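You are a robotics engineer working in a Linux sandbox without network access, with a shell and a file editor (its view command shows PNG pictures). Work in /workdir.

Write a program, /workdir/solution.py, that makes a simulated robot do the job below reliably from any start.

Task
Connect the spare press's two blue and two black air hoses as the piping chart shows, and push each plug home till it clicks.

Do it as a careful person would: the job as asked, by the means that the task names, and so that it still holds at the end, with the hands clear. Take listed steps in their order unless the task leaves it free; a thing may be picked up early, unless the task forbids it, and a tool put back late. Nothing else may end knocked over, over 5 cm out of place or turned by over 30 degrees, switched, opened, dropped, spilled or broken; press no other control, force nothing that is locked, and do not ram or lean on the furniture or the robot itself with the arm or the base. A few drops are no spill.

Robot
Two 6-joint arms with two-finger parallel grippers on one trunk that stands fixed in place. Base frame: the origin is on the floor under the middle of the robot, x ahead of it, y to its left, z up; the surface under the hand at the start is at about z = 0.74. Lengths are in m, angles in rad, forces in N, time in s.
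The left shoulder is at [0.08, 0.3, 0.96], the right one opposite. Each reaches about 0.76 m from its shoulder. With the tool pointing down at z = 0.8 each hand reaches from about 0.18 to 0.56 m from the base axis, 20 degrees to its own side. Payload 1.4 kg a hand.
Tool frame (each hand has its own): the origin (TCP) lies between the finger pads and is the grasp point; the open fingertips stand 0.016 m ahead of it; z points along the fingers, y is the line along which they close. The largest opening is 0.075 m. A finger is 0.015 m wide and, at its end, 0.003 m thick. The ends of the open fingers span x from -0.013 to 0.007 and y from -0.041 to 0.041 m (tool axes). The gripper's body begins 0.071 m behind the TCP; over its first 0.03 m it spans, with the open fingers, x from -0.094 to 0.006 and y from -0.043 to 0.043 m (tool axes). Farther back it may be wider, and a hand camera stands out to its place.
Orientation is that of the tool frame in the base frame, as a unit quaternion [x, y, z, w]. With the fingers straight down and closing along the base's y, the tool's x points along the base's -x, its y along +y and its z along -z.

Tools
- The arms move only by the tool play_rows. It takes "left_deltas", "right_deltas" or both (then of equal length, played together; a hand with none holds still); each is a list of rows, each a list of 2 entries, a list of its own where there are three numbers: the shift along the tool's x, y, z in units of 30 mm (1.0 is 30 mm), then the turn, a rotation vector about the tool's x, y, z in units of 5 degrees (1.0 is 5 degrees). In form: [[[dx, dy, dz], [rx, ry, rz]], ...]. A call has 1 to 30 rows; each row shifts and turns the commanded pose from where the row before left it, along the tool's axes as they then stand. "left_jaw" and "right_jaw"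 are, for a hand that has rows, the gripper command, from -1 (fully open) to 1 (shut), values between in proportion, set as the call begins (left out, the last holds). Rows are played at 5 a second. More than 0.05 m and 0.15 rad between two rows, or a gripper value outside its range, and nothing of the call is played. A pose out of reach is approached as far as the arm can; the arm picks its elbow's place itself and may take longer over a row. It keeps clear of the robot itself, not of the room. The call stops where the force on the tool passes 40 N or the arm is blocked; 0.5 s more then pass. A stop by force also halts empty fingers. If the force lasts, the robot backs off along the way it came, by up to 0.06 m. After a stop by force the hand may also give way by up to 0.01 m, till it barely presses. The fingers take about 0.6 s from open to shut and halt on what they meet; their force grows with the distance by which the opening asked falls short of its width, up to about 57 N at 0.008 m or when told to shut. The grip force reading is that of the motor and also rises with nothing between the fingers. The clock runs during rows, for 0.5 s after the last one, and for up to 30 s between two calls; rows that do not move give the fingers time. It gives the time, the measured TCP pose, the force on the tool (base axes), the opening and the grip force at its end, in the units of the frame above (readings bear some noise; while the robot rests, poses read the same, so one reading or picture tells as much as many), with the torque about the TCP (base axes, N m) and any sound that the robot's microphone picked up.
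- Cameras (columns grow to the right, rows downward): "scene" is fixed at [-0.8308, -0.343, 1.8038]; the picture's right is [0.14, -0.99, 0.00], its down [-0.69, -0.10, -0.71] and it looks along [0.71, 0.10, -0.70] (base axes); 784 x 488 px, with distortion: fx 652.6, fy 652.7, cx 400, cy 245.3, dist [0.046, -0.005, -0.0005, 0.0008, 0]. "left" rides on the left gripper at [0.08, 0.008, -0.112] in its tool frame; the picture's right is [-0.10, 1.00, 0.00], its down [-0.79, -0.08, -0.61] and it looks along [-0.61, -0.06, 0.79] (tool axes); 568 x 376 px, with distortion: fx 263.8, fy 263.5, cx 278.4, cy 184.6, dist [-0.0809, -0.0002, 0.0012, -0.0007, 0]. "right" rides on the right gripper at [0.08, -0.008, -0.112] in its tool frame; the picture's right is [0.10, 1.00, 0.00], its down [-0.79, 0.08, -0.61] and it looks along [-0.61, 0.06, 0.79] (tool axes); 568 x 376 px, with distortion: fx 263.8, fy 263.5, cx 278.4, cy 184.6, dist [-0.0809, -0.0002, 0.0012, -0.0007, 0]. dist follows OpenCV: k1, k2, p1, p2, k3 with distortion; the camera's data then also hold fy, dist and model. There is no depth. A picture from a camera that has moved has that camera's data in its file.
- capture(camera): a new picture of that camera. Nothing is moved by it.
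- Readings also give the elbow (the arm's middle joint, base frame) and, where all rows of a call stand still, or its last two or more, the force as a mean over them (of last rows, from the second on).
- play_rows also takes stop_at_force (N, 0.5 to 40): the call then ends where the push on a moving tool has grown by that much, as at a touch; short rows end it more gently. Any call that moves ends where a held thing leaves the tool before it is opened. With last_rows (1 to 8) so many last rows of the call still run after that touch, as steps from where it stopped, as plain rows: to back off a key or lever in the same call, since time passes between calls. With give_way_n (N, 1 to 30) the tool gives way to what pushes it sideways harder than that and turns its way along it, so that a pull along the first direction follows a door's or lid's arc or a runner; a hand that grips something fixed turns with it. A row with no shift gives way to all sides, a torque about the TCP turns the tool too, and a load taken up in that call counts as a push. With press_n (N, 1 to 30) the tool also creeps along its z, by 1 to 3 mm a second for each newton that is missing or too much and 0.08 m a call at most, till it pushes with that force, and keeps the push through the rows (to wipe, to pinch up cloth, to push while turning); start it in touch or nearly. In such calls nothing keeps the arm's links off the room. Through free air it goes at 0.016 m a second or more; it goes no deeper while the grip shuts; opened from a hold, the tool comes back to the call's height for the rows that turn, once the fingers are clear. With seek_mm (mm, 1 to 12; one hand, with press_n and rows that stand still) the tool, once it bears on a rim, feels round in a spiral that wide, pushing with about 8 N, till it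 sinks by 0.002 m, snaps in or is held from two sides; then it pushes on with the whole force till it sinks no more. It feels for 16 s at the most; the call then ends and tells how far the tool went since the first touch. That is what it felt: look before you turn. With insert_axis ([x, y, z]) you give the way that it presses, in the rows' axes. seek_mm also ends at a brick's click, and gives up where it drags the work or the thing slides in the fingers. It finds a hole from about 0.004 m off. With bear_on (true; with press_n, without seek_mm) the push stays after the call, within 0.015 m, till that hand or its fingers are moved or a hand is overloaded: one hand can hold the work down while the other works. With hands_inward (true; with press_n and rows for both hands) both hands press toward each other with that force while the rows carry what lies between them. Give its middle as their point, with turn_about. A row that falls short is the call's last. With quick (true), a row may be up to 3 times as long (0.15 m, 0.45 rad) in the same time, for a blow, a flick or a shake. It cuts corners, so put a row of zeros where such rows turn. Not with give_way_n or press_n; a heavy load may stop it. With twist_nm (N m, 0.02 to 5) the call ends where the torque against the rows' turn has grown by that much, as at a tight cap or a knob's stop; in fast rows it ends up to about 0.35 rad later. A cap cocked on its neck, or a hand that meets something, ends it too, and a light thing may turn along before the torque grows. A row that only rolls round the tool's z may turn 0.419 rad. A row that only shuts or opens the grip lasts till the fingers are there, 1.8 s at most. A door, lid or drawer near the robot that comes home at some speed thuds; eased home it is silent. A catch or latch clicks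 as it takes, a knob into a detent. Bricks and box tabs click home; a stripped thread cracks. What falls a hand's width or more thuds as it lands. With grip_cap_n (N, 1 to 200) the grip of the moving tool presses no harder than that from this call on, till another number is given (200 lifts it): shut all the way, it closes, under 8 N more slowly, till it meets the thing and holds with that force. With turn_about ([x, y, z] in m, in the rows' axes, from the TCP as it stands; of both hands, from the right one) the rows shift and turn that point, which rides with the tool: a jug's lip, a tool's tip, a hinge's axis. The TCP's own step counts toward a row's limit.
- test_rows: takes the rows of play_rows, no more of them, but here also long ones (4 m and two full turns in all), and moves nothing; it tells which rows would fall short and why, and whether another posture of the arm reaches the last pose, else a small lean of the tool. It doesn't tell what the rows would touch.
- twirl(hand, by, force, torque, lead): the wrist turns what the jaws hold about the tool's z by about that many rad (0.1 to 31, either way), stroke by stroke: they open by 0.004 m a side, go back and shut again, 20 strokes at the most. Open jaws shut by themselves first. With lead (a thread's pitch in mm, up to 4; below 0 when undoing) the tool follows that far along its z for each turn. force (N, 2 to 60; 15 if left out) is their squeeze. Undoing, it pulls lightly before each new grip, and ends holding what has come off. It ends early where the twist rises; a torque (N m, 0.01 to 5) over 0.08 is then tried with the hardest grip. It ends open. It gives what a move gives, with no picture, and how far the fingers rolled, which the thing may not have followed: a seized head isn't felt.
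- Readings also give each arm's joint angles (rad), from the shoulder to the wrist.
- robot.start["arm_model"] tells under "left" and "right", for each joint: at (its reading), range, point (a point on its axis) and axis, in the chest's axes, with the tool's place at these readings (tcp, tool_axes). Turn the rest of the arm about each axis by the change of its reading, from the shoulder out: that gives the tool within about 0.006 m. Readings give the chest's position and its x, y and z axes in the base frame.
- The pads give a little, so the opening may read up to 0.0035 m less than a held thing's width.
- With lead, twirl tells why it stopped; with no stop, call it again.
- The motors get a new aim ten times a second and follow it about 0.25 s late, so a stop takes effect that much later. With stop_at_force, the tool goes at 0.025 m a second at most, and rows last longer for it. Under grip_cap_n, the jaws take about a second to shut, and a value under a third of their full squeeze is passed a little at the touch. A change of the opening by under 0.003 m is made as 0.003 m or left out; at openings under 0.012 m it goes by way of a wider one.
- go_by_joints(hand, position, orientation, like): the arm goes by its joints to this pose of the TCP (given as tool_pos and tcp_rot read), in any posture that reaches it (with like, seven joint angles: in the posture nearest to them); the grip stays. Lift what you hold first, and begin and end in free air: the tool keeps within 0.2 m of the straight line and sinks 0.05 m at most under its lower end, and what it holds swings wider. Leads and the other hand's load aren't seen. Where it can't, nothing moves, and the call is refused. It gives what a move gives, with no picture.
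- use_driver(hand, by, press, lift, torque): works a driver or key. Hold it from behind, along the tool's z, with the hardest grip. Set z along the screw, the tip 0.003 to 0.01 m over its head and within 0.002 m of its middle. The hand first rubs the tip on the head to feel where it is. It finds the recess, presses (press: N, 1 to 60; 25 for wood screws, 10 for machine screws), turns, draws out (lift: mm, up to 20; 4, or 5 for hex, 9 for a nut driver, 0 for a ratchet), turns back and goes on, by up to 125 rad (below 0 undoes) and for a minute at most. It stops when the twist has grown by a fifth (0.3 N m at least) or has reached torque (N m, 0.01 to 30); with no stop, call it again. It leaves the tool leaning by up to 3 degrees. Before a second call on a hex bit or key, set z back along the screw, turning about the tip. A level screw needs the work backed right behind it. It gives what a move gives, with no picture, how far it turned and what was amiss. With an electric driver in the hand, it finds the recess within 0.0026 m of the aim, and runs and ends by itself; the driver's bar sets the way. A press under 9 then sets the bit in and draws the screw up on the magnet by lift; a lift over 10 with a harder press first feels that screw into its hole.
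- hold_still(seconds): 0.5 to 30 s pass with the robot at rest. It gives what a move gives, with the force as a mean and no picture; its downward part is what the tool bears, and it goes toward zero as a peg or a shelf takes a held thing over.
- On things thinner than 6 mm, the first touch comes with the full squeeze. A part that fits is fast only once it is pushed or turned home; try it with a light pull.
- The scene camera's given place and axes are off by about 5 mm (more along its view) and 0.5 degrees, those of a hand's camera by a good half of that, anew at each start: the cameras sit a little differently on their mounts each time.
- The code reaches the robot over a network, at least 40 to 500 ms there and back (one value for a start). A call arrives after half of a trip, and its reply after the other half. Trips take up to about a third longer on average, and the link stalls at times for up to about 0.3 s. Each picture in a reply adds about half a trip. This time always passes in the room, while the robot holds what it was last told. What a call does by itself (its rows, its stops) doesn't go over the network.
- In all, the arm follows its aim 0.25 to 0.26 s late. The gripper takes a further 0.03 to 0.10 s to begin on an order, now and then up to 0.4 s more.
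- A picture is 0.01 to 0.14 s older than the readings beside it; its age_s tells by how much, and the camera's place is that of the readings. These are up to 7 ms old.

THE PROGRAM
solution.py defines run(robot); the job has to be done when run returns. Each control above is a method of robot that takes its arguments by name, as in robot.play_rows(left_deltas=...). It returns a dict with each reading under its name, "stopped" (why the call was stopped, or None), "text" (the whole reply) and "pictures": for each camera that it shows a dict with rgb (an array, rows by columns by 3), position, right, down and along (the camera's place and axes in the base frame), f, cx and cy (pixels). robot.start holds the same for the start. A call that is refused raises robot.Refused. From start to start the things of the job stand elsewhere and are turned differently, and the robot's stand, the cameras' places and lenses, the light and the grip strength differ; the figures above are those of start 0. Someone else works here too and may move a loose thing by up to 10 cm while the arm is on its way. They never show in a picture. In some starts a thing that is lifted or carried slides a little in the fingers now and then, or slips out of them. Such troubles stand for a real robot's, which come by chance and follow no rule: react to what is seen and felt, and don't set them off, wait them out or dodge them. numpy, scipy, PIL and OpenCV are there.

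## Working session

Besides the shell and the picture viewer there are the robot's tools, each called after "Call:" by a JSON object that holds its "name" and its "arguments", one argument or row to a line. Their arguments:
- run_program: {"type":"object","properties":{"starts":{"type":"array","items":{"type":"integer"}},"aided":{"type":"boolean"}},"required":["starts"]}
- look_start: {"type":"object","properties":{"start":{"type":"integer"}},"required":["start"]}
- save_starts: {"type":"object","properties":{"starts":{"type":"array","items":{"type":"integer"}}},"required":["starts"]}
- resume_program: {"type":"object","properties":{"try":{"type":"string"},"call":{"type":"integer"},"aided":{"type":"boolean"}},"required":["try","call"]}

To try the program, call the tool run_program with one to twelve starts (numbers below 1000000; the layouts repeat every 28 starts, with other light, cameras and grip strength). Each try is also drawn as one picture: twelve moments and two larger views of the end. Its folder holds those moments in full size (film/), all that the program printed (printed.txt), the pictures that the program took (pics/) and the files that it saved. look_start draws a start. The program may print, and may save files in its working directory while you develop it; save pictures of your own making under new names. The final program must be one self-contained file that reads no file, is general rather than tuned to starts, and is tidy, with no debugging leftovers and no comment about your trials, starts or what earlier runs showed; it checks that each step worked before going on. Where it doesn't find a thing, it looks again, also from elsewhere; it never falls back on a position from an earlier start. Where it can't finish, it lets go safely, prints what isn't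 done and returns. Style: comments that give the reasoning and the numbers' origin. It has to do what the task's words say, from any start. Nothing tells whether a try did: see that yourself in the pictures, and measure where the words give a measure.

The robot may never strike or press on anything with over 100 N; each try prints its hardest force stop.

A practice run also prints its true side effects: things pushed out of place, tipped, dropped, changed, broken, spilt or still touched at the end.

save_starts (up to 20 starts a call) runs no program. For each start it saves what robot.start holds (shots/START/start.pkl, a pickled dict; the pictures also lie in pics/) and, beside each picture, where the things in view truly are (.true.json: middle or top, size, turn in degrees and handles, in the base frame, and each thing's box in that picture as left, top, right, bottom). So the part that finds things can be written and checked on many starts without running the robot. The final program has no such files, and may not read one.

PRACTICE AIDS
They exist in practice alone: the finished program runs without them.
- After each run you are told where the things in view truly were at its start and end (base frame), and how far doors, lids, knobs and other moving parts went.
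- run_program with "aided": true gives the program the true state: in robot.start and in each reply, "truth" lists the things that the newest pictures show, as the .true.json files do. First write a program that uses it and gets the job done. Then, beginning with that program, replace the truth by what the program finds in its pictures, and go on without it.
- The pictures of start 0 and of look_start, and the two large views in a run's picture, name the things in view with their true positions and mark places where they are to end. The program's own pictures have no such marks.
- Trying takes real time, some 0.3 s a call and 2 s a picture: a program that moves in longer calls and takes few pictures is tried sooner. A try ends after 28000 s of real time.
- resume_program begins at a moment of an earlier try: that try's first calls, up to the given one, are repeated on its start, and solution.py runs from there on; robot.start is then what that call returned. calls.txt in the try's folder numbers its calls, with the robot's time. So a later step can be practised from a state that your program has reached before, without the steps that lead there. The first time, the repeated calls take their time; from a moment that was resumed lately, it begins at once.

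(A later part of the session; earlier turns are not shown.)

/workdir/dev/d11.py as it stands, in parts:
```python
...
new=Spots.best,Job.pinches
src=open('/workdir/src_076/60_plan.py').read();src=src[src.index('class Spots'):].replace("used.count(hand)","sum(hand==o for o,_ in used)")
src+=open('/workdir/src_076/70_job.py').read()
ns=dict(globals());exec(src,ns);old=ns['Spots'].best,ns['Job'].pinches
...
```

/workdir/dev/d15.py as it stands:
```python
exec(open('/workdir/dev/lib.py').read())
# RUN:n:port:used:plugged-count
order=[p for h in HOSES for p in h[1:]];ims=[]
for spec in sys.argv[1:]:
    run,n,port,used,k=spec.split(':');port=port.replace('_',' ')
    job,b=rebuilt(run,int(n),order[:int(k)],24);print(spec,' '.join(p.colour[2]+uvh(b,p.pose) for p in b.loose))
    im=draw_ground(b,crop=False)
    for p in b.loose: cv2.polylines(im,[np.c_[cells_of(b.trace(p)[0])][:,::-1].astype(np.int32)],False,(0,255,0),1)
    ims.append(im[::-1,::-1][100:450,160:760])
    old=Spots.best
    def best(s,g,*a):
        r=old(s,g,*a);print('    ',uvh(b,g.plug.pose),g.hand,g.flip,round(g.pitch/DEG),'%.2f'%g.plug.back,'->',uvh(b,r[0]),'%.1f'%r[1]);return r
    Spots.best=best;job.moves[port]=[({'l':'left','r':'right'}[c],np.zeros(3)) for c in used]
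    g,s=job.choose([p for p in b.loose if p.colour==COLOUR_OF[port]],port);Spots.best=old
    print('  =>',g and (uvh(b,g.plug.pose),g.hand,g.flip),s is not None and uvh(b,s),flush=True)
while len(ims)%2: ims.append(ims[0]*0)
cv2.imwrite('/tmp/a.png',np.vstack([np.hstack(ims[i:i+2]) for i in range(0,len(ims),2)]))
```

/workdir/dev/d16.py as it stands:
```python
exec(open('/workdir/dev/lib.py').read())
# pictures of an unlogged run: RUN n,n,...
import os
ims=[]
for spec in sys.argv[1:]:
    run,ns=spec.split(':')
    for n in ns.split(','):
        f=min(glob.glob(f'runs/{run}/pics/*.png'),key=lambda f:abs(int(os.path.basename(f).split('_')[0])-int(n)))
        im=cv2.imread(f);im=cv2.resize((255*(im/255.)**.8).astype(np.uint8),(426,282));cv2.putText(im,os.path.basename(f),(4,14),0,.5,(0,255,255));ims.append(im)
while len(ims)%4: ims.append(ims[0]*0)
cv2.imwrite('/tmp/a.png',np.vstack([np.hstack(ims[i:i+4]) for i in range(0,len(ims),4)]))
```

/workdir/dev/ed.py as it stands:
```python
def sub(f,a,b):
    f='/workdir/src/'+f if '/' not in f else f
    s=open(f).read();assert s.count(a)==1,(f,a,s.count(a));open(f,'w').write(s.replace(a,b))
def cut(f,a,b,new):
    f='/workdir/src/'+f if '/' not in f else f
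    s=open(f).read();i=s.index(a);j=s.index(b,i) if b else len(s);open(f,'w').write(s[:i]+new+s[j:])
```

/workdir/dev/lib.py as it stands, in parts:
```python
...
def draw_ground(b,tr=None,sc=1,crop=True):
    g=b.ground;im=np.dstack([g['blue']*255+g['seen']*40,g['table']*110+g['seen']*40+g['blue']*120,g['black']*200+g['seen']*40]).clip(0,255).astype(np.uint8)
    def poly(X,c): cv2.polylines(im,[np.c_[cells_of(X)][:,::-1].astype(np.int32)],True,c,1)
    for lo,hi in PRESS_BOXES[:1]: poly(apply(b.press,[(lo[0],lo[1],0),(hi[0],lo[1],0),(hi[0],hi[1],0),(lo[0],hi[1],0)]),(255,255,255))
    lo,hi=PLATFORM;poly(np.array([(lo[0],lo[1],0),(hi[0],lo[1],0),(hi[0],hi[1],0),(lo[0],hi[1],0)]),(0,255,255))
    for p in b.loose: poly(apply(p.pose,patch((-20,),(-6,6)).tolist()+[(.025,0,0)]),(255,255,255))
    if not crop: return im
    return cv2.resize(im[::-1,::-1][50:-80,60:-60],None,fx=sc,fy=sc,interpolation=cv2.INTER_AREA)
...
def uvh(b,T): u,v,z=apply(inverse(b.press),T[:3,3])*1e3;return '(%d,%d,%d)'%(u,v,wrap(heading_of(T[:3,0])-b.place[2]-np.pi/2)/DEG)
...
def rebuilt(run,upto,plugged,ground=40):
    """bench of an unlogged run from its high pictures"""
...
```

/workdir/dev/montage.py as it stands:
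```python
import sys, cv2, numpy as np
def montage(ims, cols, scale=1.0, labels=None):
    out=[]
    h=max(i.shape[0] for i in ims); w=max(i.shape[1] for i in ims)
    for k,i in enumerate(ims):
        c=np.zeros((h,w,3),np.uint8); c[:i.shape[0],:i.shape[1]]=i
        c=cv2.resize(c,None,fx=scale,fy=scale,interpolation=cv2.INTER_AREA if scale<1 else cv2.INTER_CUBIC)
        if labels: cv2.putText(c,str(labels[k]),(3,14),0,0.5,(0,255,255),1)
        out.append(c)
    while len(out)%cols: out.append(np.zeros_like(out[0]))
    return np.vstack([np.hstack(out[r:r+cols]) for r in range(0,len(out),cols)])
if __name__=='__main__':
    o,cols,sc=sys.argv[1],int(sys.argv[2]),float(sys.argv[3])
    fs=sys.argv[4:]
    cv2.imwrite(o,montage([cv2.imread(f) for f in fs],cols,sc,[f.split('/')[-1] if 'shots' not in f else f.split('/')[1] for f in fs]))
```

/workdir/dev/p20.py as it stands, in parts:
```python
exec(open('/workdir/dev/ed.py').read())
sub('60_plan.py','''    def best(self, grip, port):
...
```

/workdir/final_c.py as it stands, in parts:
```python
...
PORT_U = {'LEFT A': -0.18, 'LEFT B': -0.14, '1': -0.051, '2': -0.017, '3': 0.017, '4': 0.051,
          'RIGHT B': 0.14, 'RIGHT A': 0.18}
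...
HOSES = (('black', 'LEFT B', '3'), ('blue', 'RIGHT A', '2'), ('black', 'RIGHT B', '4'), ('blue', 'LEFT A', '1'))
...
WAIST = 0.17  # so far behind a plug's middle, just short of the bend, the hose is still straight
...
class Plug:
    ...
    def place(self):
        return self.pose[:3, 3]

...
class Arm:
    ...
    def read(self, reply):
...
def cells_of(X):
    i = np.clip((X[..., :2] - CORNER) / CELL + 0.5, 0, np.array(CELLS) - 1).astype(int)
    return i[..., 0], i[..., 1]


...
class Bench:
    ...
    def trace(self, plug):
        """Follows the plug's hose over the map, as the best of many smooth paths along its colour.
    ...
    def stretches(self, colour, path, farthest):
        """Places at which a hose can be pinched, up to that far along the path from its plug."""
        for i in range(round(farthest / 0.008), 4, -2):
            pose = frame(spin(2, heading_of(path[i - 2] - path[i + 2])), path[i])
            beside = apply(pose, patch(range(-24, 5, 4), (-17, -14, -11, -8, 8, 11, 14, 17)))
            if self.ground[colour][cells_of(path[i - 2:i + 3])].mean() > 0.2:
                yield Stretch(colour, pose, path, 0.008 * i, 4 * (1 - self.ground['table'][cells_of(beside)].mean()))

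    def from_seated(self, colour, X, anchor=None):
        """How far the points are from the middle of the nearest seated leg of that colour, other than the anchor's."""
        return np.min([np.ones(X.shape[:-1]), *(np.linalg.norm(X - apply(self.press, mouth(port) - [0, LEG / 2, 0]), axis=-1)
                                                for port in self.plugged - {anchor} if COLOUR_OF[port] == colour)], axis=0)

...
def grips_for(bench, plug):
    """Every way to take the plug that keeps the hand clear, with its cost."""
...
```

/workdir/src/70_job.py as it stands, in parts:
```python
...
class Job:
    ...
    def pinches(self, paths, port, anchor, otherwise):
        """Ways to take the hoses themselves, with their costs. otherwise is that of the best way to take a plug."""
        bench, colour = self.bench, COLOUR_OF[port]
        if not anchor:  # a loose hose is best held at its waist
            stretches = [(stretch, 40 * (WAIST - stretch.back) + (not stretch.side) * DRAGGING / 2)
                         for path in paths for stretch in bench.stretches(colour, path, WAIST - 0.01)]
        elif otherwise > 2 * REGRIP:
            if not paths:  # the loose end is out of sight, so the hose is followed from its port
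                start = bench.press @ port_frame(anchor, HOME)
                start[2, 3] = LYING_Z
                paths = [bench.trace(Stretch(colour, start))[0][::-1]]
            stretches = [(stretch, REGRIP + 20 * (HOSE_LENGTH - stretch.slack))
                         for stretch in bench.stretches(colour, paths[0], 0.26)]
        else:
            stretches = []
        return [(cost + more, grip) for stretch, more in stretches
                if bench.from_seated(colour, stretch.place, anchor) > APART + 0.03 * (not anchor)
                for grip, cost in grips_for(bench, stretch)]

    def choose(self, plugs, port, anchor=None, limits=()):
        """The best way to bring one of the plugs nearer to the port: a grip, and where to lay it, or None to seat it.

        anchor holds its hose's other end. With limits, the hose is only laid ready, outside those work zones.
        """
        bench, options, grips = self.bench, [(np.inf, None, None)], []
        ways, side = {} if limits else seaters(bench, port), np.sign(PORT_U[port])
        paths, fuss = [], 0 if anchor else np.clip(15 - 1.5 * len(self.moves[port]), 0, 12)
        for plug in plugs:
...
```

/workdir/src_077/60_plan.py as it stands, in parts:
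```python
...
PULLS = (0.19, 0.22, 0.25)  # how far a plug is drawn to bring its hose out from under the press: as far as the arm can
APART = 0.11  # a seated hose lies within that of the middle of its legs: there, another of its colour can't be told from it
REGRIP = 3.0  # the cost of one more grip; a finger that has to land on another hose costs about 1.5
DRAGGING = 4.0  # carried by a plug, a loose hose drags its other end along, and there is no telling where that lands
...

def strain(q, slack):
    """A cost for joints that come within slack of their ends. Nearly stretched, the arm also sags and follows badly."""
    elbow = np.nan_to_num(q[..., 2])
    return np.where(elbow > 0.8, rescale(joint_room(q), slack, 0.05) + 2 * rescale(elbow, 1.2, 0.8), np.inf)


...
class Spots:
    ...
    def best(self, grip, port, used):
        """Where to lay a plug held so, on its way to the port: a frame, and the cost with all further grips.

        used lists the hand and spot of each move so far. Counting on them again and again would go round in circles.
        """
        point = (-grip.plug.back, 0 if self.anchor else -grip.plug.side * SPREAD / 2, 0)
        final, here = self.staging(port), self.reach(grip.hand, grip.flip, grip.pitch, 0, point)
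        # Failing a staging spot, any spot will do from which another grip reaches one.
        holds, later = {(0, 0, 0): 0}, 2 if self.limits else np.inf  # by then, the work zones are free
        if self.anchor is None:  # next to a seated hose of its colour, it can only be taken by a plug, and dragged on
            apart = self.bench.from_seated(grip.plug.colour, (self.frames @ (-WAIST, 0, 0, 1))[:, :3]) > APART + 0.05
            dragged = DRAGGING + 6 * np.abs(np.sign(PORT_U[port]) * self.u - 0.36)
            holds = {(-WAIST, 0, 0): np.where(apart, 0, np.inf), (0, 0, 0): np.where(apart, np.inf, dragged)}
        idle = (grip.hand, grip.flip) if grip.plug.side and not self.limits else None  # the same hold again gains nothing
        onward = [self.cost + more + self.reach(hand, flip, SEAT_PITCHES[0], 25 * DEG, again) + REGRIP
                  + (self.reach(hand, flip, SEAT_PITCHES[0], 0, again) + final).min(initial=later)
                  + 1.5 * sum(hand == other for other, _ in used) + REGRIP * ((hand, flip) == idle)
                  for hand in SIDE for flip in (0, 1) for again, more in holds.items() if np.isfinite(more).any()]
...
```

View /workdir/runs/079_start220/film.png

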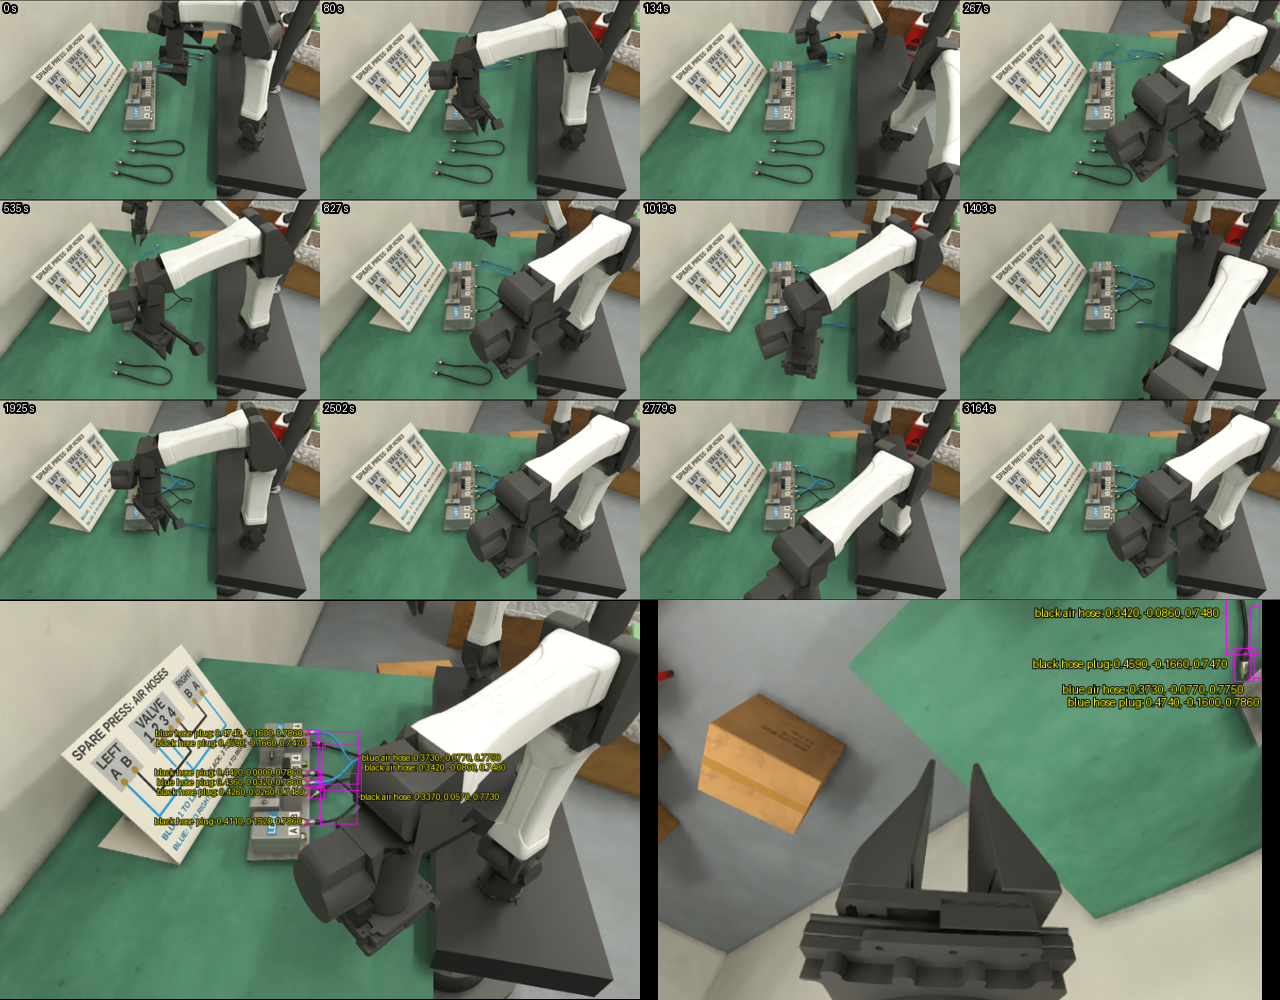

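```bash
cd /workdir; export OMP_NUM_THREADS=1; cat > dev/d20.py <<'EOF'
exec(open('/workdir/dev/lib.py').read())
order=[p for h in HOSES for p in h[1:]]
job,b=rebuilt('079_start220',690,order[:4],18);print(' '.join(p.colour[2]+uvh(b,p.pose) for p in b.loose))
im=draw_ground(b,crop=False)
for p in b.loose:
    path=b.trace(p)[0];cv2.polylines(im,[np.c_[cells_of(path)][:,::-1].astype(np.int32)],False,(0,255,255),1)
    if p.colour=='black':
        print('plug',uvh(b,p.pose),'grips',len(list(grips_for(b,p))))
        for s in b.stretches('black',path,.3):
            G=list(grips_for(b,s));print('   ',uvh(b,s.pose),'%.2f crowd %.1f'%(s.back,s.crowding),'seated %.3f'%b.from_seated('black',s.place),len(G),G and '%.1f'%min(c for g,c in G))
cv2.imwrite('/tmp/b.png',cv2.resize(im[::-1,::-1][150:400,290:590],None,fx=3,fy=3))
EOF
python3 dev/d20.py > /tmp/o.txt & python3 dev/d15.py 079_start220:603:RIGHT_B::4; wait; cat /tmp/o.txt; python3 dev/d16.py 079_start220:640,642,644,645,646,647,648,649,650,651,652,653,654,655 2>&1 | tail -1; ls runs/079_start220/pics | grep -E "^6[4-9].*png" | tr '\n' ' '
```

```text
079_start220:603:RIGHT_B::4 u(-176,-172,-6) a(-394,68,-14) a(-354,62,-14)
     (-354,62,-14) left 0 12 0.00 -> (159,-280,-105) 16.7
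     (-432,-90,6) left 0 12 0.16 -> (135,-207,-45) 9.7
     (-382,-112,-38) left 1 -10 0.17 -> (72,-189,-119) 19.2
  => ('(-432,-90,6)', 'left', 0) (135,-207,-45)
u(-175,-168,-6) a(180,-89,-33)
plug (180,-89,-33) grips 0
    (23,-185,-168) 0.17 crowd 0.1 seated 0.046 50 0.1
    (28,-200,-161) 0.17 crowd 0.0 seated 0.057 54 0.0
    (34,-215,-159) 0.17 crowd 0.0 seated 0.070 53 0.0
    (39,-230,-154) 0.17 crowd 0.0 seated 0.083 48 0.0
    (47,-243,-143) 0.17 crowd 0.0 seated 0.098 49 0.0
    (58,-255,-126) 0.17 crowd 0.1 seated 0.111 40 0.1
    (72,-262,-98) 0.17 crowd 0.2 seated 0.123 35 0.3
    (88,-260,-66) 0.17 crowd 0.3 seated 0.129 43 0.4
    (100,-250,-44) 0.17 crowd 0.1 seated 0.129 27 0.3
    (110,-237,-31) 0.16 crowd 0.0 seated 0.127 21 0.2
    (117,-223,-26) 0.15 crowd 0.0 seated 0.125 22 0.1
    (124,-208,-26) 0.13 crowd 0.0 seated 0.125 28 0.0
    (132,-194,-26) 0.12 crowd 0.0 seated 0.126 26 0.0
    (139,-180,-23) 0.10 crowd 0.0 seated 0.130 24 0.0
    (144,-165,-19) 0.08 crowd 0.0 seated 0.133 22 0.0
    (149,-149,-19) 0.07 crowd 0.0 seated 0.139 20 0.0
640_right.png 643_left.png 645_right.png 649_left.png 652_right.png 655_left.png 657_left.png 660_right.png 662_right.png 665_left.png 667_left.png 671_right.png 674_left.png 677_right.png 679_right.png 682_left.png 684_left.png 686_right.png 688_left.png 690_left.png 692_right.png 695_right.png 697_left.png 699_right.png 
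```

View /tmp/b.png

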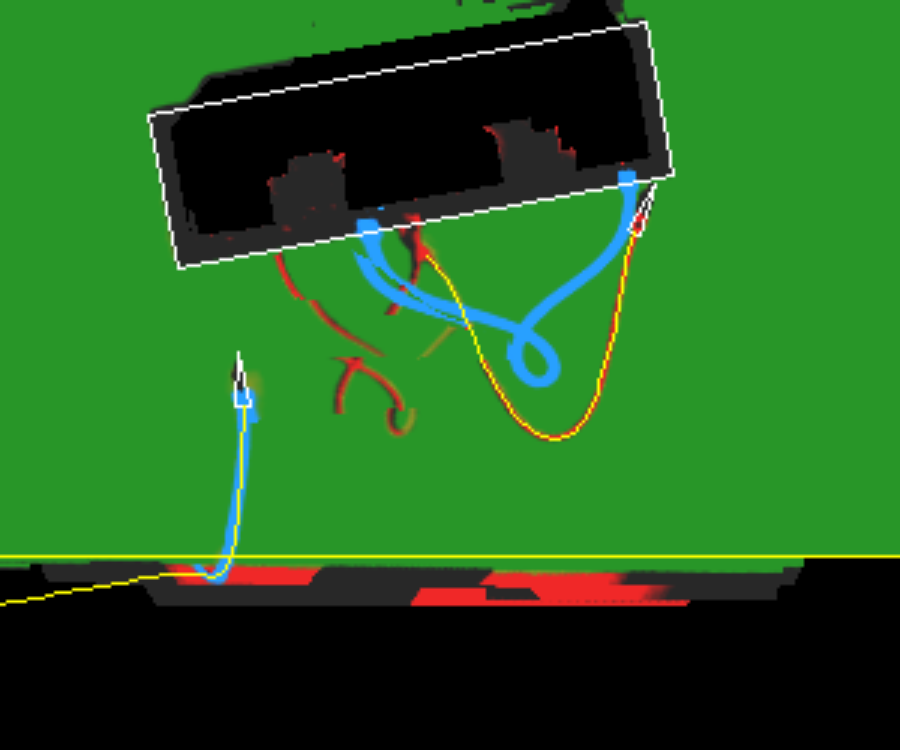

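```bash
cd /workdir; cp -r src src_079; export OMP_NUM_THREADS=1; cat > /tmp/e6.py <<'EOF'
exec(open('/workdir/dev/ed.py').read())
sub('60_plan.py','''def strain(q, slack):''','''def mistaking(distance):
    """A cost for pinching a hose that far from a seated one of its colour, which might be caught in its place."""
    return np.interp(distance, (0.05, APART, APART + 0.03), (30, 3, 0))


def strain(q, slack):''')
sub('60_plan.py',"APART = 0.11  # a seated hose lies within that of the middle of its legs: there, another of its colour can't be told from it","APART = 0.11  # a seated hose stays within that distance of the middles of its legs")
cut('60_plan.py',"        if self.anchor is None:  # next to a seated","        idle = ",'''        if self.anchor is None:  # next to a seated hose of its colour, it may have to be dragged on by a plug
            doubt = mistaking(self.bench.from_seated(grip.plug.colour, (self.frames @ (-WAIST, 0, 0, 1))[:, :3]) - 0.02)
            dragged = DRAGGING + 6 * np.abs(np.sign(PORT_U[port]) * self.u - 0.36)
            holds = {(-WAIST, 0, 0): doubt, (0, 0, 0): np.where(doubt > 0, dragged, np.inf)}
''')
cut('70_job.py',"        return [(cost + more, grip) for stretch, more in stretches\n","    def choose",'''        return [(cost + more + mistaking(bench.from_seated(colour, stretch.place, anchor)), grip)
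                for stretch, more in stretches for grip, cost in grips_for(bench, stretch)]

''')
EOF
python3 /tmp/e6.py; sh dev/build.sh; sed -i 's/order\[:int(k)\],24)/order[:int(k)],18)/' dev/d15.py; python3 dev/d15.py 079_start220:690:RIGHT_B:l:4 079_start220:603:RIGHT_B::4 > /tmp/o.txt & python3 dev/d15.py 076_start202:1295:LEFT_A:r:6 076_start202:1341:LEFT_A:rr:6; wait; cat /tmp/o.txt
```

```text
076_start202:1295:LEFT_A:r:6 u(362,138,39) u(377,145,43)
     (362,138,39) right 0 24 0.00 -> (-160,-240,90) 15.2
     (490,15,78) right 1 12 0.17 -> (25,-205,-75) 16.5
     (490,15,78) right 0 12 0.17 -> (-86,-242,75) 15.2
  => ('(490,15,78)', 'right', 0) (-86,-242,75)
076_start202:1341:LEFT_A:rr:6 u(341,-241,-109) u(352,-214,-107)
     (275,-223,-98) left 0 24 0.07 -> (-360,-107,0) 3.1
     (275,-223,-98) right 0 -10 0.07 -> (261,-114,-59) 39.1
     (275,-223,-98) right 1 12 0.07 -> (-68,-240,-90) 11.1
     (260,-176,-121) left 1 -10 0.10 -> (-410,-206,-29) 3.5
     (352,-214,-107) right 0 0 0.00 -> (319,-80,-59) 39.1
     (352,-214,-107) right 1 12 0.00 -> (0,-240,-90) 10.2
  => ('(275,-223,-98)', 'left', 0) (-360,-107,0)
079_start220:690:RIGHT_B:l:4 u(-175,-168,-6) a(180,-89,-33)
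     (100,-250,-44) left 0 6 0.17 -> (105,-274,-105) 14.4
     (100,-250,-44) right 0 0 0.17 -> (442,-273,14) 3.3
     (100,-250,-44) right 1 12 0.17 -> (468,-331,45) 4.4
  => ('(100,-250,-44)', 'right', 0) (442,-273,14)
079_start220:603:RIGHT_B::4 u(-177,-172,-6) a(-355,61,-14)
     (-355,61,-14) left 0 12 0.00 -> (159,-280,-105) 16.6
     (-382,-114,-38) left 0 12 0.17 -> (145,-274,-105) 11.1
     (-382,-114,-38) left 1 -10 0.17 -> (72,-189,-119) 19.1
  => ('(-382,-114,-38)', 'left', 0) (145,-274,-105)
```

```bash
cd /workdir; cat src/*.py > solution.py; cp solution.py final_d.py; python3 -c "import solution"; awk 'length>130{print FILENAME": "FNR}' src/*.py
```

```text
(no output)
```

Call:
{"name": "run_program", "arguments": {
  "starts": [222,223,224,225,226,227]
}}

```text
start 222: the program ran to its end; ended at 1217 s after 746 calls; force stops 0; side effects: none; picture: runs/080_start222/film.png
truly, at the start (base frame, m): blue air hose middle [0.403, 0.086, 0.744]; blue hose plug middle [0.3, 0.039, 0.747], turned -79.0 degrees; blue hose plug middle [0.29, 0.08, 0.747], turned -87.0 degrees; blue air hose middle [0.522, 0.213, 0.744]; blue hose plug middle [0.429, 0.149, 0.747], turned -68.0 degrees; blue hose plug middle [0.412, 0.186, 0.747], turned -76.0 degrees; black air hose middle [-0.085, 0.635, 0.744]; black hose plug middle [-0.021, 0.728, 0.747], turned 132.0 degrees; black hose plug middle [0.008, 0.699, 0.747], turned 124.0 degrees; black air hose middle [-0.09, 0.505, 0.744]; black hose plug middle [-0.009, 0.584, 0.747], turned 121.0 degrees; black hose plug middle [0.014, 0.55, 0.747], turned 113.0 degrees; spare press middle [0.264, 0.479, 0.787], turned -40.0 degrees; piping chart middle [0.42, 0.617, 0.873], turned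 -48.0 degrees
truly, at the end (base frame, m): blue air hose middle [0.102, 0.433, 0.778]; blue hose plug middle [0.207, 0.479, 0.786], turned 145.0 degrees; blue hose plug middle [0.101, 0.55, 0.785], turned 147.0 degrees; blue air hose middle [0.269, 0.335, 0.778]; blue hose plug middle [0.397, 0.349, 0.786], turned 141.0 degrees; blue hose plug middle [0.236, 0.459, 0.786], turned 149.0 degrees; black air hose middle [0.27, 0.311, 0.783]; black hose plug middle [0.365, 0.372, 0.786], turned 144.0 degrees; black hose plug middle [0.292, 0.421, 0.786], turned 147.0 degrees; black air hose middle [0.148, 0.407, 0.773]; black hose plug middle [0.263, 0.441, 0.785], turned 140.0 degrees; black hose plug middle [0.134, 0.527, 0.785], turned 149.0 degrees; spare press middle [0.289, 0.508, 0.787], turned -34.0 degrees; piping chart middle [0.431, 0.637, 0.873], turned -42.0 degrees
All eight plugs have clicked home.

start 223: the program ran to its end; ended at 2973 s after 1661 calls; force stops 1, the hardest at 41 N; side effects: air hose black1 is still touched; picture: runs/080_start223/film.png
truly, at the start (base frame, m): blue air hose middle [-0.035, -0.464, 0.745]; blue hose plug middle [-0.149, -0.476, 0.747], turned -96.0 degrees; blue hose plug middle [-0.145, -0.436, 0.747], turned -100.0 degrees; blue air hose middle [0.111, -0.566, 0.745]; blue hose plug middle [0.009, -0.516, 0.747], turned -132.0 degrees; blue hose plug middle [0.049, -0.467, 0.754], turned -154.0 degrees; black air hose middle [0.349, -0.022, 0.747]; black hose plug middle [0.462, -0.046, 0.748], turned 67.0 degrees; black hose plug middle [0.44, -0.084, 0.75], turned 57.0 degrees; black air hose middle [0.439, -0.089, 0.746]; black hose plug middle [0.505, -0.183, 0.747],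 turned 21.0 degrees; black hose plug middle [0.469, -0.199, 0.747], turned 24.0 degrees; spare press middle [0.32, -0.419, 0.787], turned -143.0 degrees; piping chart middle [0.457, -0.574, 0.873], turned -135.0 degrees
truly, at the end (base frame, m): blue air hose middle [0.173, -0.38, 0.769]; blue hose plug middle [0.153, -0.506, 0.785], turned 26.0 degrees; blue hose plug middle [0.304, -0.385, 0.786], turned 44.0 degrees; blue air hose middle [0.324, -0.247, 0.776]; blue hose plug middle [0.333, -0.363, 0.786], turned 36.0 degrees; blue hose plug middle [0.433, -0.283, 0.786], turned 40.0 degrees; black air hose middle [0.155, -0.38, 0.776]; black hose plug middle [0.184, -0.482, 0.786], turned -116.0 degrees; black hose plug middle [0.252, -0.428, 0.785], turned 36.0 degrees; black air hose middle [0.279, -0.285, 0.763]; black hose plug middle [0.28, -0.405, 0.785], turned 21.0 degrees; black hose plug middle [0.401, -0.308, 0.785], turned 32.0 degrees; spare press middle [0.337, -0.45, 0.787], turned -141.0 degrees; piping chart middle [0.476, -0.587, 0.873], turned -132.0 degrees
Setback: the fingers hold no hose, or more than one
Setback: the hose is not where it was
Setback: the hose is not where it was
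Setback: the hose is not where it was
Setback: the plug is not where it was
Setback: the plug is not where it was
Setback: the plug is not where it was
Setback: the plug is not where it was
Setback: the plug is not where it was
Setback: the plug is not where it was
Setback: the plug is not where it was
Setback: the fingers rest on something
Setback: the fingers rest on something
Setback: stopped in row 1 (right hand): the force on the tool passed its limit at 41 N (the readings are from after the stop); the commanded pose is now the measured one
Setback: the plug does not go into port 4
All eight plugs have clicked home.

start 224: the program ran to its end; ended at 1213 s after 725 calls; force stops 0; side effects: none; picture: runs/080_start224/film.png
truly, at the start (base frame, m): blue air hose middle [-0.107, -0.56, 0.744]; blue hose plug middle [-0.157, -0.459, 0.747], turned -166.0 degrees; blue hose plug middle [-0.117, -0.447, 0.747], turned -175.0 degrees; blue air hose middle [0.079, -0.566, 0.744]; blue hose plug middle [-0.007, -0.492, 0.747], turned -143.0 degrees; blue hose plug middle [0.026, -0.466, 0.747], turned -152.0 degrees; black air hose middle [0.493, -0.056, 0.744]; black hose plug middle [0.587, -0.12, 0.747], turned 42.0 degrees; black hose plug middle [0.557, -0.15, 0.747], turned 34.0 degrees; black air hose middle [0.328, -0.044, 0.744]; black hose plug middle [0.431, -0.091, 0.747], turned 52.0 degrees; black hose plug middle [0.407, -0.125, 0.747], turned 44.0 degrees; spare press middle [0.329, -0.386, 0.787], turned -123.0 degrees; piping chart middle [0.461, -0.59, 0.873], turned -131.0 degrees
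truly, at the end (base frame, m): blue air hose middle [0.252, -0.217, 0.778]; blue hose plug middle [0.306, -0.319, 0.786], turned 58.0 degrees; blue hose plug middle [0.367, -0.206, 0.786], turned 62.0 degrees; blue air hose middle [0.169, -0.392, 0.778]; blue hose plug middle [0.195, -0.52, 0.786], turned 55.0 degrees; blue hose plug middle [0.289, -0.349, 0.786], turned 64.0 degrees; black air hose middle [0.144, -0.401, 0.783]; black hose plug middle [0.214, -0.486, 0.786], turned 60.0 degrees; black hose plug middle [0.257, -0.409, 0.786], turned 62.0 degrees; black air hose middle [0.229, -0.267, 0.772]; black hose plug middle [0.273, -0.378, 0.785], turned 56.0 degrees; black hose plug middle [0.348, -0.242, 0.785], turned 64.0 degrees; spare press middle [0.343, -0.397, 0.787], turned -119.0 degrees; piping chart middle [0.461, -0.59, 0.873], turned -131.0 degrees
All eight plugs have clicked home.

start 225: the program ran to its end; ended at 1953 s after 1029 calls; force stops 1, the hardest at 40 N; side effects: none; picture: runs/080_start225/film.png
truly, at the start (base frame, m): blue air hose middle [0.4, 0.07, 0.744]; blue hose plug middle [0.344, -0.029, 0.747], turned -47.0 degrees; blue hose plug middle [0.314, -0.002, 0.747], turned -51.0 degrees; blue air hose middle [0.464, 0.17, 0.745]; blue hose plug middle [0.391, 0.084, 0.747], turned -53.0 degrees; blue hose plug middle [0.366, 0.116, 0.747], turned -61.0 degrees; black air hose middle [-0.085, 0.634, 0.746]; black hose plug middle [-0.022, 0.729, 0.747], turned 133.0 degrees; black hose plug middle [0.007, 0.7, 0.747], turned 125.0 degrees; black air hose middle [-0.041, 0.572, 0.744]; black hose plug middle [0.051, 0.639, 0.747], turned 112.0 degrees; black hose plug middle [0.068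, 0.601, 0.747], turned 105.0 degrees; spare press middle [0.278, 0.456, 0.787], turned -37.0 degrees; piping chart middle [0.438, 0.612, 0.873], turned -48.0 degrees
truly, at the end (base frame, m): blue air hose middle [0.104, 0.428, 0.775]; blue hose plug middle [0.214, 0.463, 0.786], turned 136.0 degrees; blue hose plug middle [0.114, 0.544, 0.786], turned 141.0 degrees; blue air hose middle [0.262, 0.315, 0.776]; blue hose plug middle [0.392, 0.317, 0.786], turned 134.0 degrees; blue hose plug middle [0.241, 0.44, 0.786], turned 143.0 degrees; black air hose middle [0.155, 0.392, 0.771]; black hose plug middle [0.266, 0.42, 0.785], turned 135.0 degrees; black hose plug middle [0.146, 0.518, 0.785], turned 143.0 degrees; black air hose middle [0.26, 0.296, 0.771]; black hose plug middle [0.294, 0.397, 0.786], turned -36.0 degrees; black hose plug middle [0.362, 0.342, 0.786], turned -41.0 degrees; spare press middle [0.298, 0.485, 0.787], turned -39.0 degrees; piping chart middle [0.439, 0.613, 0.873], turned -47.0 degrees
All eight plugs have clicked home.

start 226: the program ran to its end; ended at 1682 s after 982 calls; force stops 0; side effects: none; picture: runs/080_start226/film.png
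truly, at the start (base frame, m): blue air hose middle [0.35, -0.299, 0.748]; blue hose plug middle [0.239, -0.319, 0.747], turned -90.0 degrees; blue hose plug middle [0.24, -0.276, 0.747], turned -92.0 degrees; blue air hose middle [0.419, -0.265, 0.746]; blue hose plug middle [0.34, -0.195, 0.747], turned -136.0 degrees; blue hose plug middle [0.314, -0.23, 0.747], turned -114.0 degrees; black air hose middle [0.276, 0.312, 0.744]; black hose plug middle [0.388, 0.296, 0.747], turned 69.0 degrees; black hose plug middle [0.375, 0.258, 0.747], turned 61.0 degrees; black air hose middle [0.393, 0.362, 0.744]; black hose plug middle [0.506, 0.377, 0.747], turned 85.0 degrees; black hose plug middle [0.503, 0.337, 0.747], turned 77.0 degrees; spare press middle [0.517, -0.001, 0.787], turned -87.0 degrees
truly, at the end (base frame, m): blue air hose middle [0.346, 0.109, 0.77]; blue hose plug middle [0.446, 0.047, 0.785], turned 68.0 degrees; blue hose plug middle [0.439, 0.174, 0.785], turned 84.0 degrees; blue air hose middle [0.37, -0.09, 0.771]; blue hose plug middle [0.458, -0.183, 0.786], turned 87.0 degrees; blue hose plug middle [0.448, 0.012, 0.786], turned 96.0 degrees; black air hose middle [0.351, -0.099, 0.778]; black hose plug middle [0.456, -0.143, 0.786], turned 93.0 degrees; black hose plug middle [0.451, -0.055, 0.786], turned 92.0 degrees; black air hose middle [0.354, 0.051, 0.769]; black hose plug middle [0.449, -0.02, 0.785], turned 86.0 degrees; black hose plug middle [0.441, 0.134, 0.785], turned 96.0 degrees
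Setback: the hose is not where it was
All eight plugs have clicked home.

start 227: the program ran to its end; ended at 1699 s after 891 calls; force stops 0; side effects: none; picture: runs/080_start227/film.png
truly, at the start (base frame, m): blue air hose middle [-0.06, -0.519, 0.744]; blue hose plug middle [-0.172, -0.507, 0.747], turned -109.0 degrees; blue hose plug middle [-0.161, -0.467, 0.747], turned -117.0 degrees; blue air hose middle [0.088, -0.678, 0.744]; blue hose plug middle [0.022, -0.587, 0.747], turned -157.0 degrees; blue hose plug middle [0.059, -0.569, 0.747], turned -165.0 degrees; black air hose middle [0.493, -0.056, 0.744]; black hose plug middle [0.588, -0.12, 0.747], turned 43.0 degrees; black hose plug middle [0.558, -0.149, 0.747], turned 35.0 degrees; black air hose middle [0.415, -0.084, 0.744]; black hose plug middle [0.492, -0.168, 0.747], turned 30.0 degrees; black hose plug middle [0.457, -0.189, 0.747], turned 22.0 degrees; spare press middle [0.308, -0.402, 0.787], turned -130.0 degrees; piping chart middle [0.434, -0.576, 0.873], turned -134.0 degrees
truly, at the end (base frame, m): blue air hose middle [0.25, -0.237, 0.777]; blue hose plug middle [0.297, -0.342, 0.786], turned 56.0 degrees; blue hose plug middle [0.367, -0.234, 0.786], turned 59.0 degrees; blue air hose middle [0.157, -0.412, 0.777]; blue hose plug middle [0.172, -0.534, 0.785], turned 49.0 degrees; blue hose plug middle [0.278, -0.371, 0.786], turned 60.0 degrees; black air hose middle [0.129, -0.414, 0.774]; black hose plug middle [0.241, -0.428, 0.786], turned -119.0 degrees; black hose plug middle [0.194, -0.502, 0.786], turned -124.0 degrees; black air hose middle [0.225, -0.284, 0.772]; black hose plug middle [0.26, -0.398, 0.785], turned 50.0 degrees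; black hose plug middle [0.344, -0.268, 0.785], turned 60.0 degrees; spare press middle [0.328, -0.423, 0.787], turned -123.0 degrees; piping chart middle [0.444, -0.581, 0.873], turned -131.0 degrees
All eight plugs have clicked home.
```

```bash
cd /workdir; cmp solution.py final_d.py && echo same; uptime; ps aux --sort=-%cpu | head -4 | cut -c1-150
```

```text
same
 23:57:24 up 22:30,  0 users,  load average: 0.02, 0.05, 0.16
USER       PID %CPU %MEM    VSZ   RSS TTY      STAT START   TIME COMMAND
root         1  0.9  0.3  69060 15800 ?        S<Ll 01:26  12:32 /process_api --firecracker-init --addr 0.0.0.0:2024 --max-ws-buffer-size 32768 --bloc
root     11712  0.8  0.0      0     0 ?        I    12:07   5:43 [kdamond.0]
```

Call:
{"name": "run_program", "arguments": {
  "starts": [228,229,230,231]
}}

```text
start 228: the program ran to its end; ended at 2000 s after 1079 calls; force stops 0; side effects: none; picture: runs/081_start228/film.png
truly, at the start (base frame, m): blue air hose middle [0.313, -0.256, 0.746]; blue hose plug middle [0.205, -0.295, 0.747], turned -73.0 degrees; blue hose plug middle [0.2, -0.256, 0.747], turned -66.0 degrees; blue air hose middle [0.518, -0.182, 0.749]; blue hose plug middle [0.589, -0.102, 0.747], turned -35.0 degrees; blue hose plug middle [0.613, -0.13, 0.748], turned -53.0 degrees; black air hose middle [0.388, 0.409, 0.744]; black hose plug middle [0.5, 0.43, 0.747], turned 87.0 degrees; black hose plug middle [0.5, 0.388, 0.747], turned 79.0 degrees; black air hose middle [0.368, 0.28, 0.744]; black hose plug middle [0.466, 0.337, 0.747], turned 107.0 degrees; black hose plug middle [0.479, 0.298, 0.747], turned 99.0 degrees; spare press middle [0.506, 0.043, 0.787], turned -98.0 degrees
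truly, at the end (base frame, m): blue air hose middle [0.346, -0.01, 0.783]; blue hose plug middle [0.414, -0.124, 0.786], turned 76.0 degrees; blue hose plug middle [0.441, 0.069, 0.786], turned 88.0 degrees; blue air hose middle [0.362, 0.183, 0.768]; blue hose plug middle [0.464, 0.23, 0.786], turned -97.0 degrees; blue hose plug middle [0.446, 0.103, 0.786], turned -98.0 degrees; black air hose middle [0.36, -0.035, 0.778]; black hose plug middle [0.431, 0.001, 0.787], turned 90.0 degrees; black hose plug middle [0.419, -0.086, 0.787], turned -100.0 degrees; black air hose middle [0.356, 0.125, 0.77]; black hose plug middle [0.436, 0.037, 0.785], turned 76.0 degrees; black hose plug middle [0.458, 0.19, 0.785], turned 85.0 degrees
Setback: the fingers hold no hose, or more than one
All eight plugs have clicked home.

start 229: the program ran to its end; ended at 1177 s after 710 calls; force stops 0; side effects: none; picture: runs/081_start229/film.png
truly, at the start (base frame, m): blue air hose middle [-0.079, -0.532, 0.745]; blue hose plug middle [-0.179, -0.479, 0.747], turned -131.0 degrees; blue hose plug middle [-0.153, -0.447, 0.747], turned -138.0 degrees; blue air hose middle [0.045, -0.657, 0.744]; blue hose plug middle [0.003, -0.552, 0.747], turned -171.0 degrees; blue hose plug middle [0.044, -0.544, 0.747], turned -179.0 degrees; black air hose middle [0.493, -0.056, 0.744]; black hose plug middle [0.587, -0.12, 0.747], turned 42.0 degrees; black hose plug middle [0.557, -0.15, 0.747], turned 34.0 degrees; black air hose middle [0.392, -0.084, 0.744]; black hose plug middle [0.486, -0.148, 0.747], turned 42.0 degrees; black hose plug middle [0.456, -0.177, 0.747], turned 34.0 degrees; spare press middle [0.325, -0.383, 0.787], turned -128.0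 degrees; piping chart middle [0.483, -0.569, 0.873], turned -143.0 degrees
truly, at the end (base frame, m): blue air hose middle [0.26, -0.221, 0.778]; blue hose plug middle [0.312, -0.324, 0.786], turned 55.0 degrees; blue hose plug middle [0.375, -0.212, 0.786], turned 61.0 degrees; blue air hose middle [0.174, -0.397, 0.777]; blue hose plug middle [0.199, -0.524, 0.786], turned 54.0 degrees; blue hose plug middle [0.295, -0.355, 0.786], turned 64.0 degrees; black air hose middle [0.148, -0.404, 0.782]; black hose plug middle [0.218, -0.49, 0.786], turned 58.0 degrees; black hose plug middle [0.261, -0.413, 0.785], turned 62.0 degrees; black air hose middle [0.237, -0.271, 0.773]; black hose plug middle [0.279, -0.383, 0.785], turned 54.0 degrees; black hose plug middle [0.355, -0.248, 0.785], turned 63.0 degrees; spare press middle [0.348, -0.403, 0.787], turned -119.0 degrees; piping chart middle [0.496, -0.578, 0.873], turned -139.0 degrees
All eight plugs have clicked home.

start 230: the program ran to its end; ended at 2114 s after 1050 calls; force stops 0; side effects: none; picture: runs/081_start230/film.png
truly, at the start (base frame, m): blue air hose middle [0.333, -0.343, 0.744]; blue hose plug middle [0.22, -0.352, 0.747], turned -99.0 degrees; blue hose plug middle [0.224, -0.311, 0.747], turned -106.0 degrees; blue air hose middle [0.445, -0.302, 0.744]; blue hose plug middle [0.338, -0.264, 0.747], turned -123.0 degrees; blue hose plug middle [0.359, -0.228, 0.747], turned -131.0 degrees; black air hose middle [0.388, 0.409, 0.744]; black hose plug middle [0.5, 0.43, 0.747], turned 87.0 degrees; black hose plug middle [0.5, 0.389, 0.747], turned 80.0 degrees; black air hose middle [0.356, 0.318, 0.744]; black hose plug middle [0.469, 0.329,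 0.747], turned 82.0 degrees; black hose plug middle [0.466, 0.287, 0.747], turned 74.0 degrees; spare press middle [0.495, 0.034, 0.787], turned -96.0 degrees
truly, at the end (base frame, m): blue air hose middle [0.333, -0.03, 0.777]; blue hose plug middle [0.406, -0.136, 0.786], turned 77.0 degrees; blue hose plug middle [0.428, 0.057, 0.786], turned 87.0 degrees; blue air hose middle [0.349, 0.156, 0.773]; blue hose plug middle [0.446, 0.22, 0.786], turned -94.0 degrees; blue hose plug middle [0.432, 0.092, 0.786], turned -97.0 degrees; black air hose middle [0.317, -0.033, 0.789]; black hose plug middle [0.41, -0.097, 0.786], turned 81.0 degrees; black hose plug middle [0.42, -0.009, 0.786], turned 85.0 degrees; black air hose middle [0.341, 0.112, 0.773]; black hose plug middle [0.424, 0.026, 0.785], turned 76.0 degrees; black hose plug middle [0.441, 0.18, 0.785], turned 86.0 degrees
Setback: the press is not where it was
All eight plugs have clicked home.

start 231: the program ran to its end; ended at 2140 s after 1304 calls; force stops 0; side effects: none; picture: runs/081_start231/film.png
truly, at the start (base frame, m): blue air hose middle [0.337, -0.285, 0.744]; blue hose plug middle [0.229, -0.32, 0.747], turned -87.0 degrees; blue hose plug middle [0.224, -0.279, 0.747], turned -93.0 degrees; blue air hose middle [0.415, -0.319, 0.748]; blue hose plug middle [0.311, -0.363, 0.747], turned -80.0 degrees; blue hose plug middle [0.304, -0.327, 0.747], turned -81.0 degrees; black air hose middle [0.268, 0.375, 0.746]; black hose plug middle [0.369, 0.427, 0.747], turned 104.0 degrees; black hose plug middle [0.38, 0.388, 0.747], turned 96.0 degrees; black air hose middle [0.295, 0.311, 0.744]; black hose plug middle [0.405, 0.339, 0.747], turned 90.0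 degrees; black hose plug middle [0.407, 0.297, 0.747], turned 83.0 degrees; spare press middle [0.49, 0.014, 0.787], turned -77.0 degrees
truly, at the end (base frame, m): blue air hose middle [0.36, -0.096, 0.77]; blue hose plug middle [0.462, -0.175, 0.786], turned 96.0 degrees; blue hose plug middle [0.42, 0.015, 0.786], turned 105.0 degrees; blue air hose middle [0.305, 0.09, 0.777]; blue hose plug middle [0.412, 0.049, 0.786], turned 102.0 degrees; blue hose plug middle [0.384, 0.175, 0.786], turned 104.0 degrees; black air hose middle [0.322, 0.039, 0.766]; black hose plug middle [0.393, 0.134, 0.785], turned -74.0 degrees; black hose plug middle [0.427, -0.017, 0.785], turned -83.0 degrees; black air hose middle [0.343, -0.107, 0.775]; black hose plug middle [0.454, -0.137, 0.786], turned 102.0 degrees; black hose plug middle [0.435, -0.051, 0.786], turned 102.0 degrees
Setback: the fingers hold no hose, or more than one
Setback: the plug does not go into port 3
Setback: the hose is not where it was
Setback: the hose is not where it was
All eight plugs have clicked home.
```

```bash
cd /workdir; cmp solution.py final_d.py && echo unchanged; grep -n -i -E "open\(|pickle|truth|debug|trial|start [0-9]|earlier run" solution.py; grep -n "^import\|^from" solution.py; sed -n 1,16p solution.py; cat > /tmp/chk.py <<'EOF'
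import numpy as np
# true end places of the plugs (blue, blue, black, black hose) and the press's true start, from the replies
D={222:([(.207,.479),(.101,.55),(.397,.349),(.236,.459),(.365,.372),(.292,.421),(.263,.441),(.134,.527)],(.264,.479,-40)),
223:([(.153,-.506),(.304,-.385),(.333,-.363),(.433,-.283),(.184,-.482),(.252,-.428),(.28,-.405),(.401,-.308)],(.32,-.419,-143)),
224:([(.306,-.319),(.367,-.206),(.195,-.52),(.289,-.349),(.214,-.486),(.257,-.409),(.273,-.378),(.348,-.242)],(.329,-.386,-123)),
225:([(.214,.463),(.114,.544),(.392,.317),(.241,.44),(.266,.42),(.146,.518),(.294,.397),(.362,.342)],(.278,.456,-37)),
226:([(.446,.047),(.439,.174),(.458,-.183),(.448,.012),(.456,-.143),(.451,-.055),(.449,-.02),(.441,.134)],(.517,-.001,-87)),
227:([(.297,-.342),(.367,-.234),(.172,-.534),(.278,-.371),(.241,-.428),(.194,-.502),(.26,-.398),(.344,-.268)],(.308,-.402,-130)),
228:([(.414,-.124),(.441,.069),(.464,.23),(.446,.103),(.431,.001),(.419,-.086),(.436,.037),(.458,.19)],(.506,.043,-98)),
229:([(.312,-.324),(.375,-.212),(.199,-.524),(.295,-.355),(.218,-.49),(.261,-.413),(.279,-.383),(.355,-.248)],(.325,-.383,-128)),
230:([(.406,-.136),(.428,.057),(.446,.22),(.432,.092),(.41,-.097),(.42,-.009),(.424,.026),(.441,.18)],(.495,.034,-96)),
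231:([(.462,-.175),(.42,.015),(.412,.049),(.384,.175),(.393,.134),(.427,-.017),(.454,-.137),(.435,-.051)],(.49,.014,-77))}
U={'LA':-.18,'LB':-.14,'1':-.051,'2':-.017,'3':.017,'4':.051,'RB':.14,'RA':.18}
for s,(P,(x,y,a)) in D.items():
    P=np.array(P);c=P.mean(0);e=np.linalg.svd(P-c)[2][0];e*=np.sign(e@[np.cos(np.radians(a)),np.sin(np.radians(a))]);n=np.array([-e[1],e[0]])
    names=[min(U,key=lambda k:abs(U[k]-u)) for u in (P-c)@e]
    print(s,['-'.join(sorted(names[i:i+2])) for i in (0,2,4,6)],'off line %.1f mm'%(1e3*np.abs((P-c)@n).max()),'press moved %.0f mm, %.0f deg'%(1e3*np.linalg.norm(c+.0675*n-(x,y)),np.degrees(np.arctan2(e[1],e[0]))-a))
EOF
python3 /tmp/chk.py
```

```text
unchanged
9:import itertools
11:import cv2
12:import numpy as np
13:from scipy import ndimage
14:from scipy.spatial.transform import Rotation
"""Connects the spare press's four air hoses as the piping chart shows.

The arms are soft and their readings are off by degrees, so all fine work goes by the hand cameras: the press's
edges tell where it stands and what the joints are off by, and a plug's outline tells how it sits in the fingers.
Hose by hose, a plug is taken from the table (and first laid ready, if the hand could not seat it from there),
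lined up with its port, and pushed till it is heard to snap in. Where the hand would not fit between the press
and the robot's platform, the press is slid back a little, and it ends within 5 cm of its place.
"""
import itertools

import cv2
import numpy as np
from scipy import ndimage
from scipy.spatial.transform import Rotation

DEG = np.pi / 180
222 ['1-LA', '2-RA', '4-RB', '3-LB'] off line 0.8 mm press moved 35 mm, 6 deg
223 ['2-RA', '1-LA', '4-RB', '3-LB'] off line 0.6 mm press moved 32 mm, 2 deg
224 ['1-LA', '2-RA', '4-RB', '3-LB'] off line 0.7 mm press moved 15 mm, 4 deg
225 ['1-LA', '2-RA', '3-LB', '4-RB'] off line 0.4 mm press moved 32 mm, -2 deg
226 ['1-LA', '2-RA', '4-RB', '3-LB'] off line 0.4 mm press moved 1 mm, 0 deg
227 ['1-LA', '2-RA', '4-RB', '3-LB'] off line 0.7 mm press moved 26 mm, 7 deg
228 ['2-RA', '1-LA', '4-RB', '3-LB'] off line 0.4 mm press moved 1 mm, -0 deg
229 ['1-LA', '2-RA', '4-RB', '3-LB'] off line 0.6 mm press moved 28 mm, 9 deg
230 ['2-RA', '1-LA', '4-RB', '3-LB'] off line 0.5 mm press moved 2 mm, -0 deg
231 ['2-RA', '1-LA', '3-LB', '4-RB'] off line 0.4 mm press moved 1 mm, -0 deg
```

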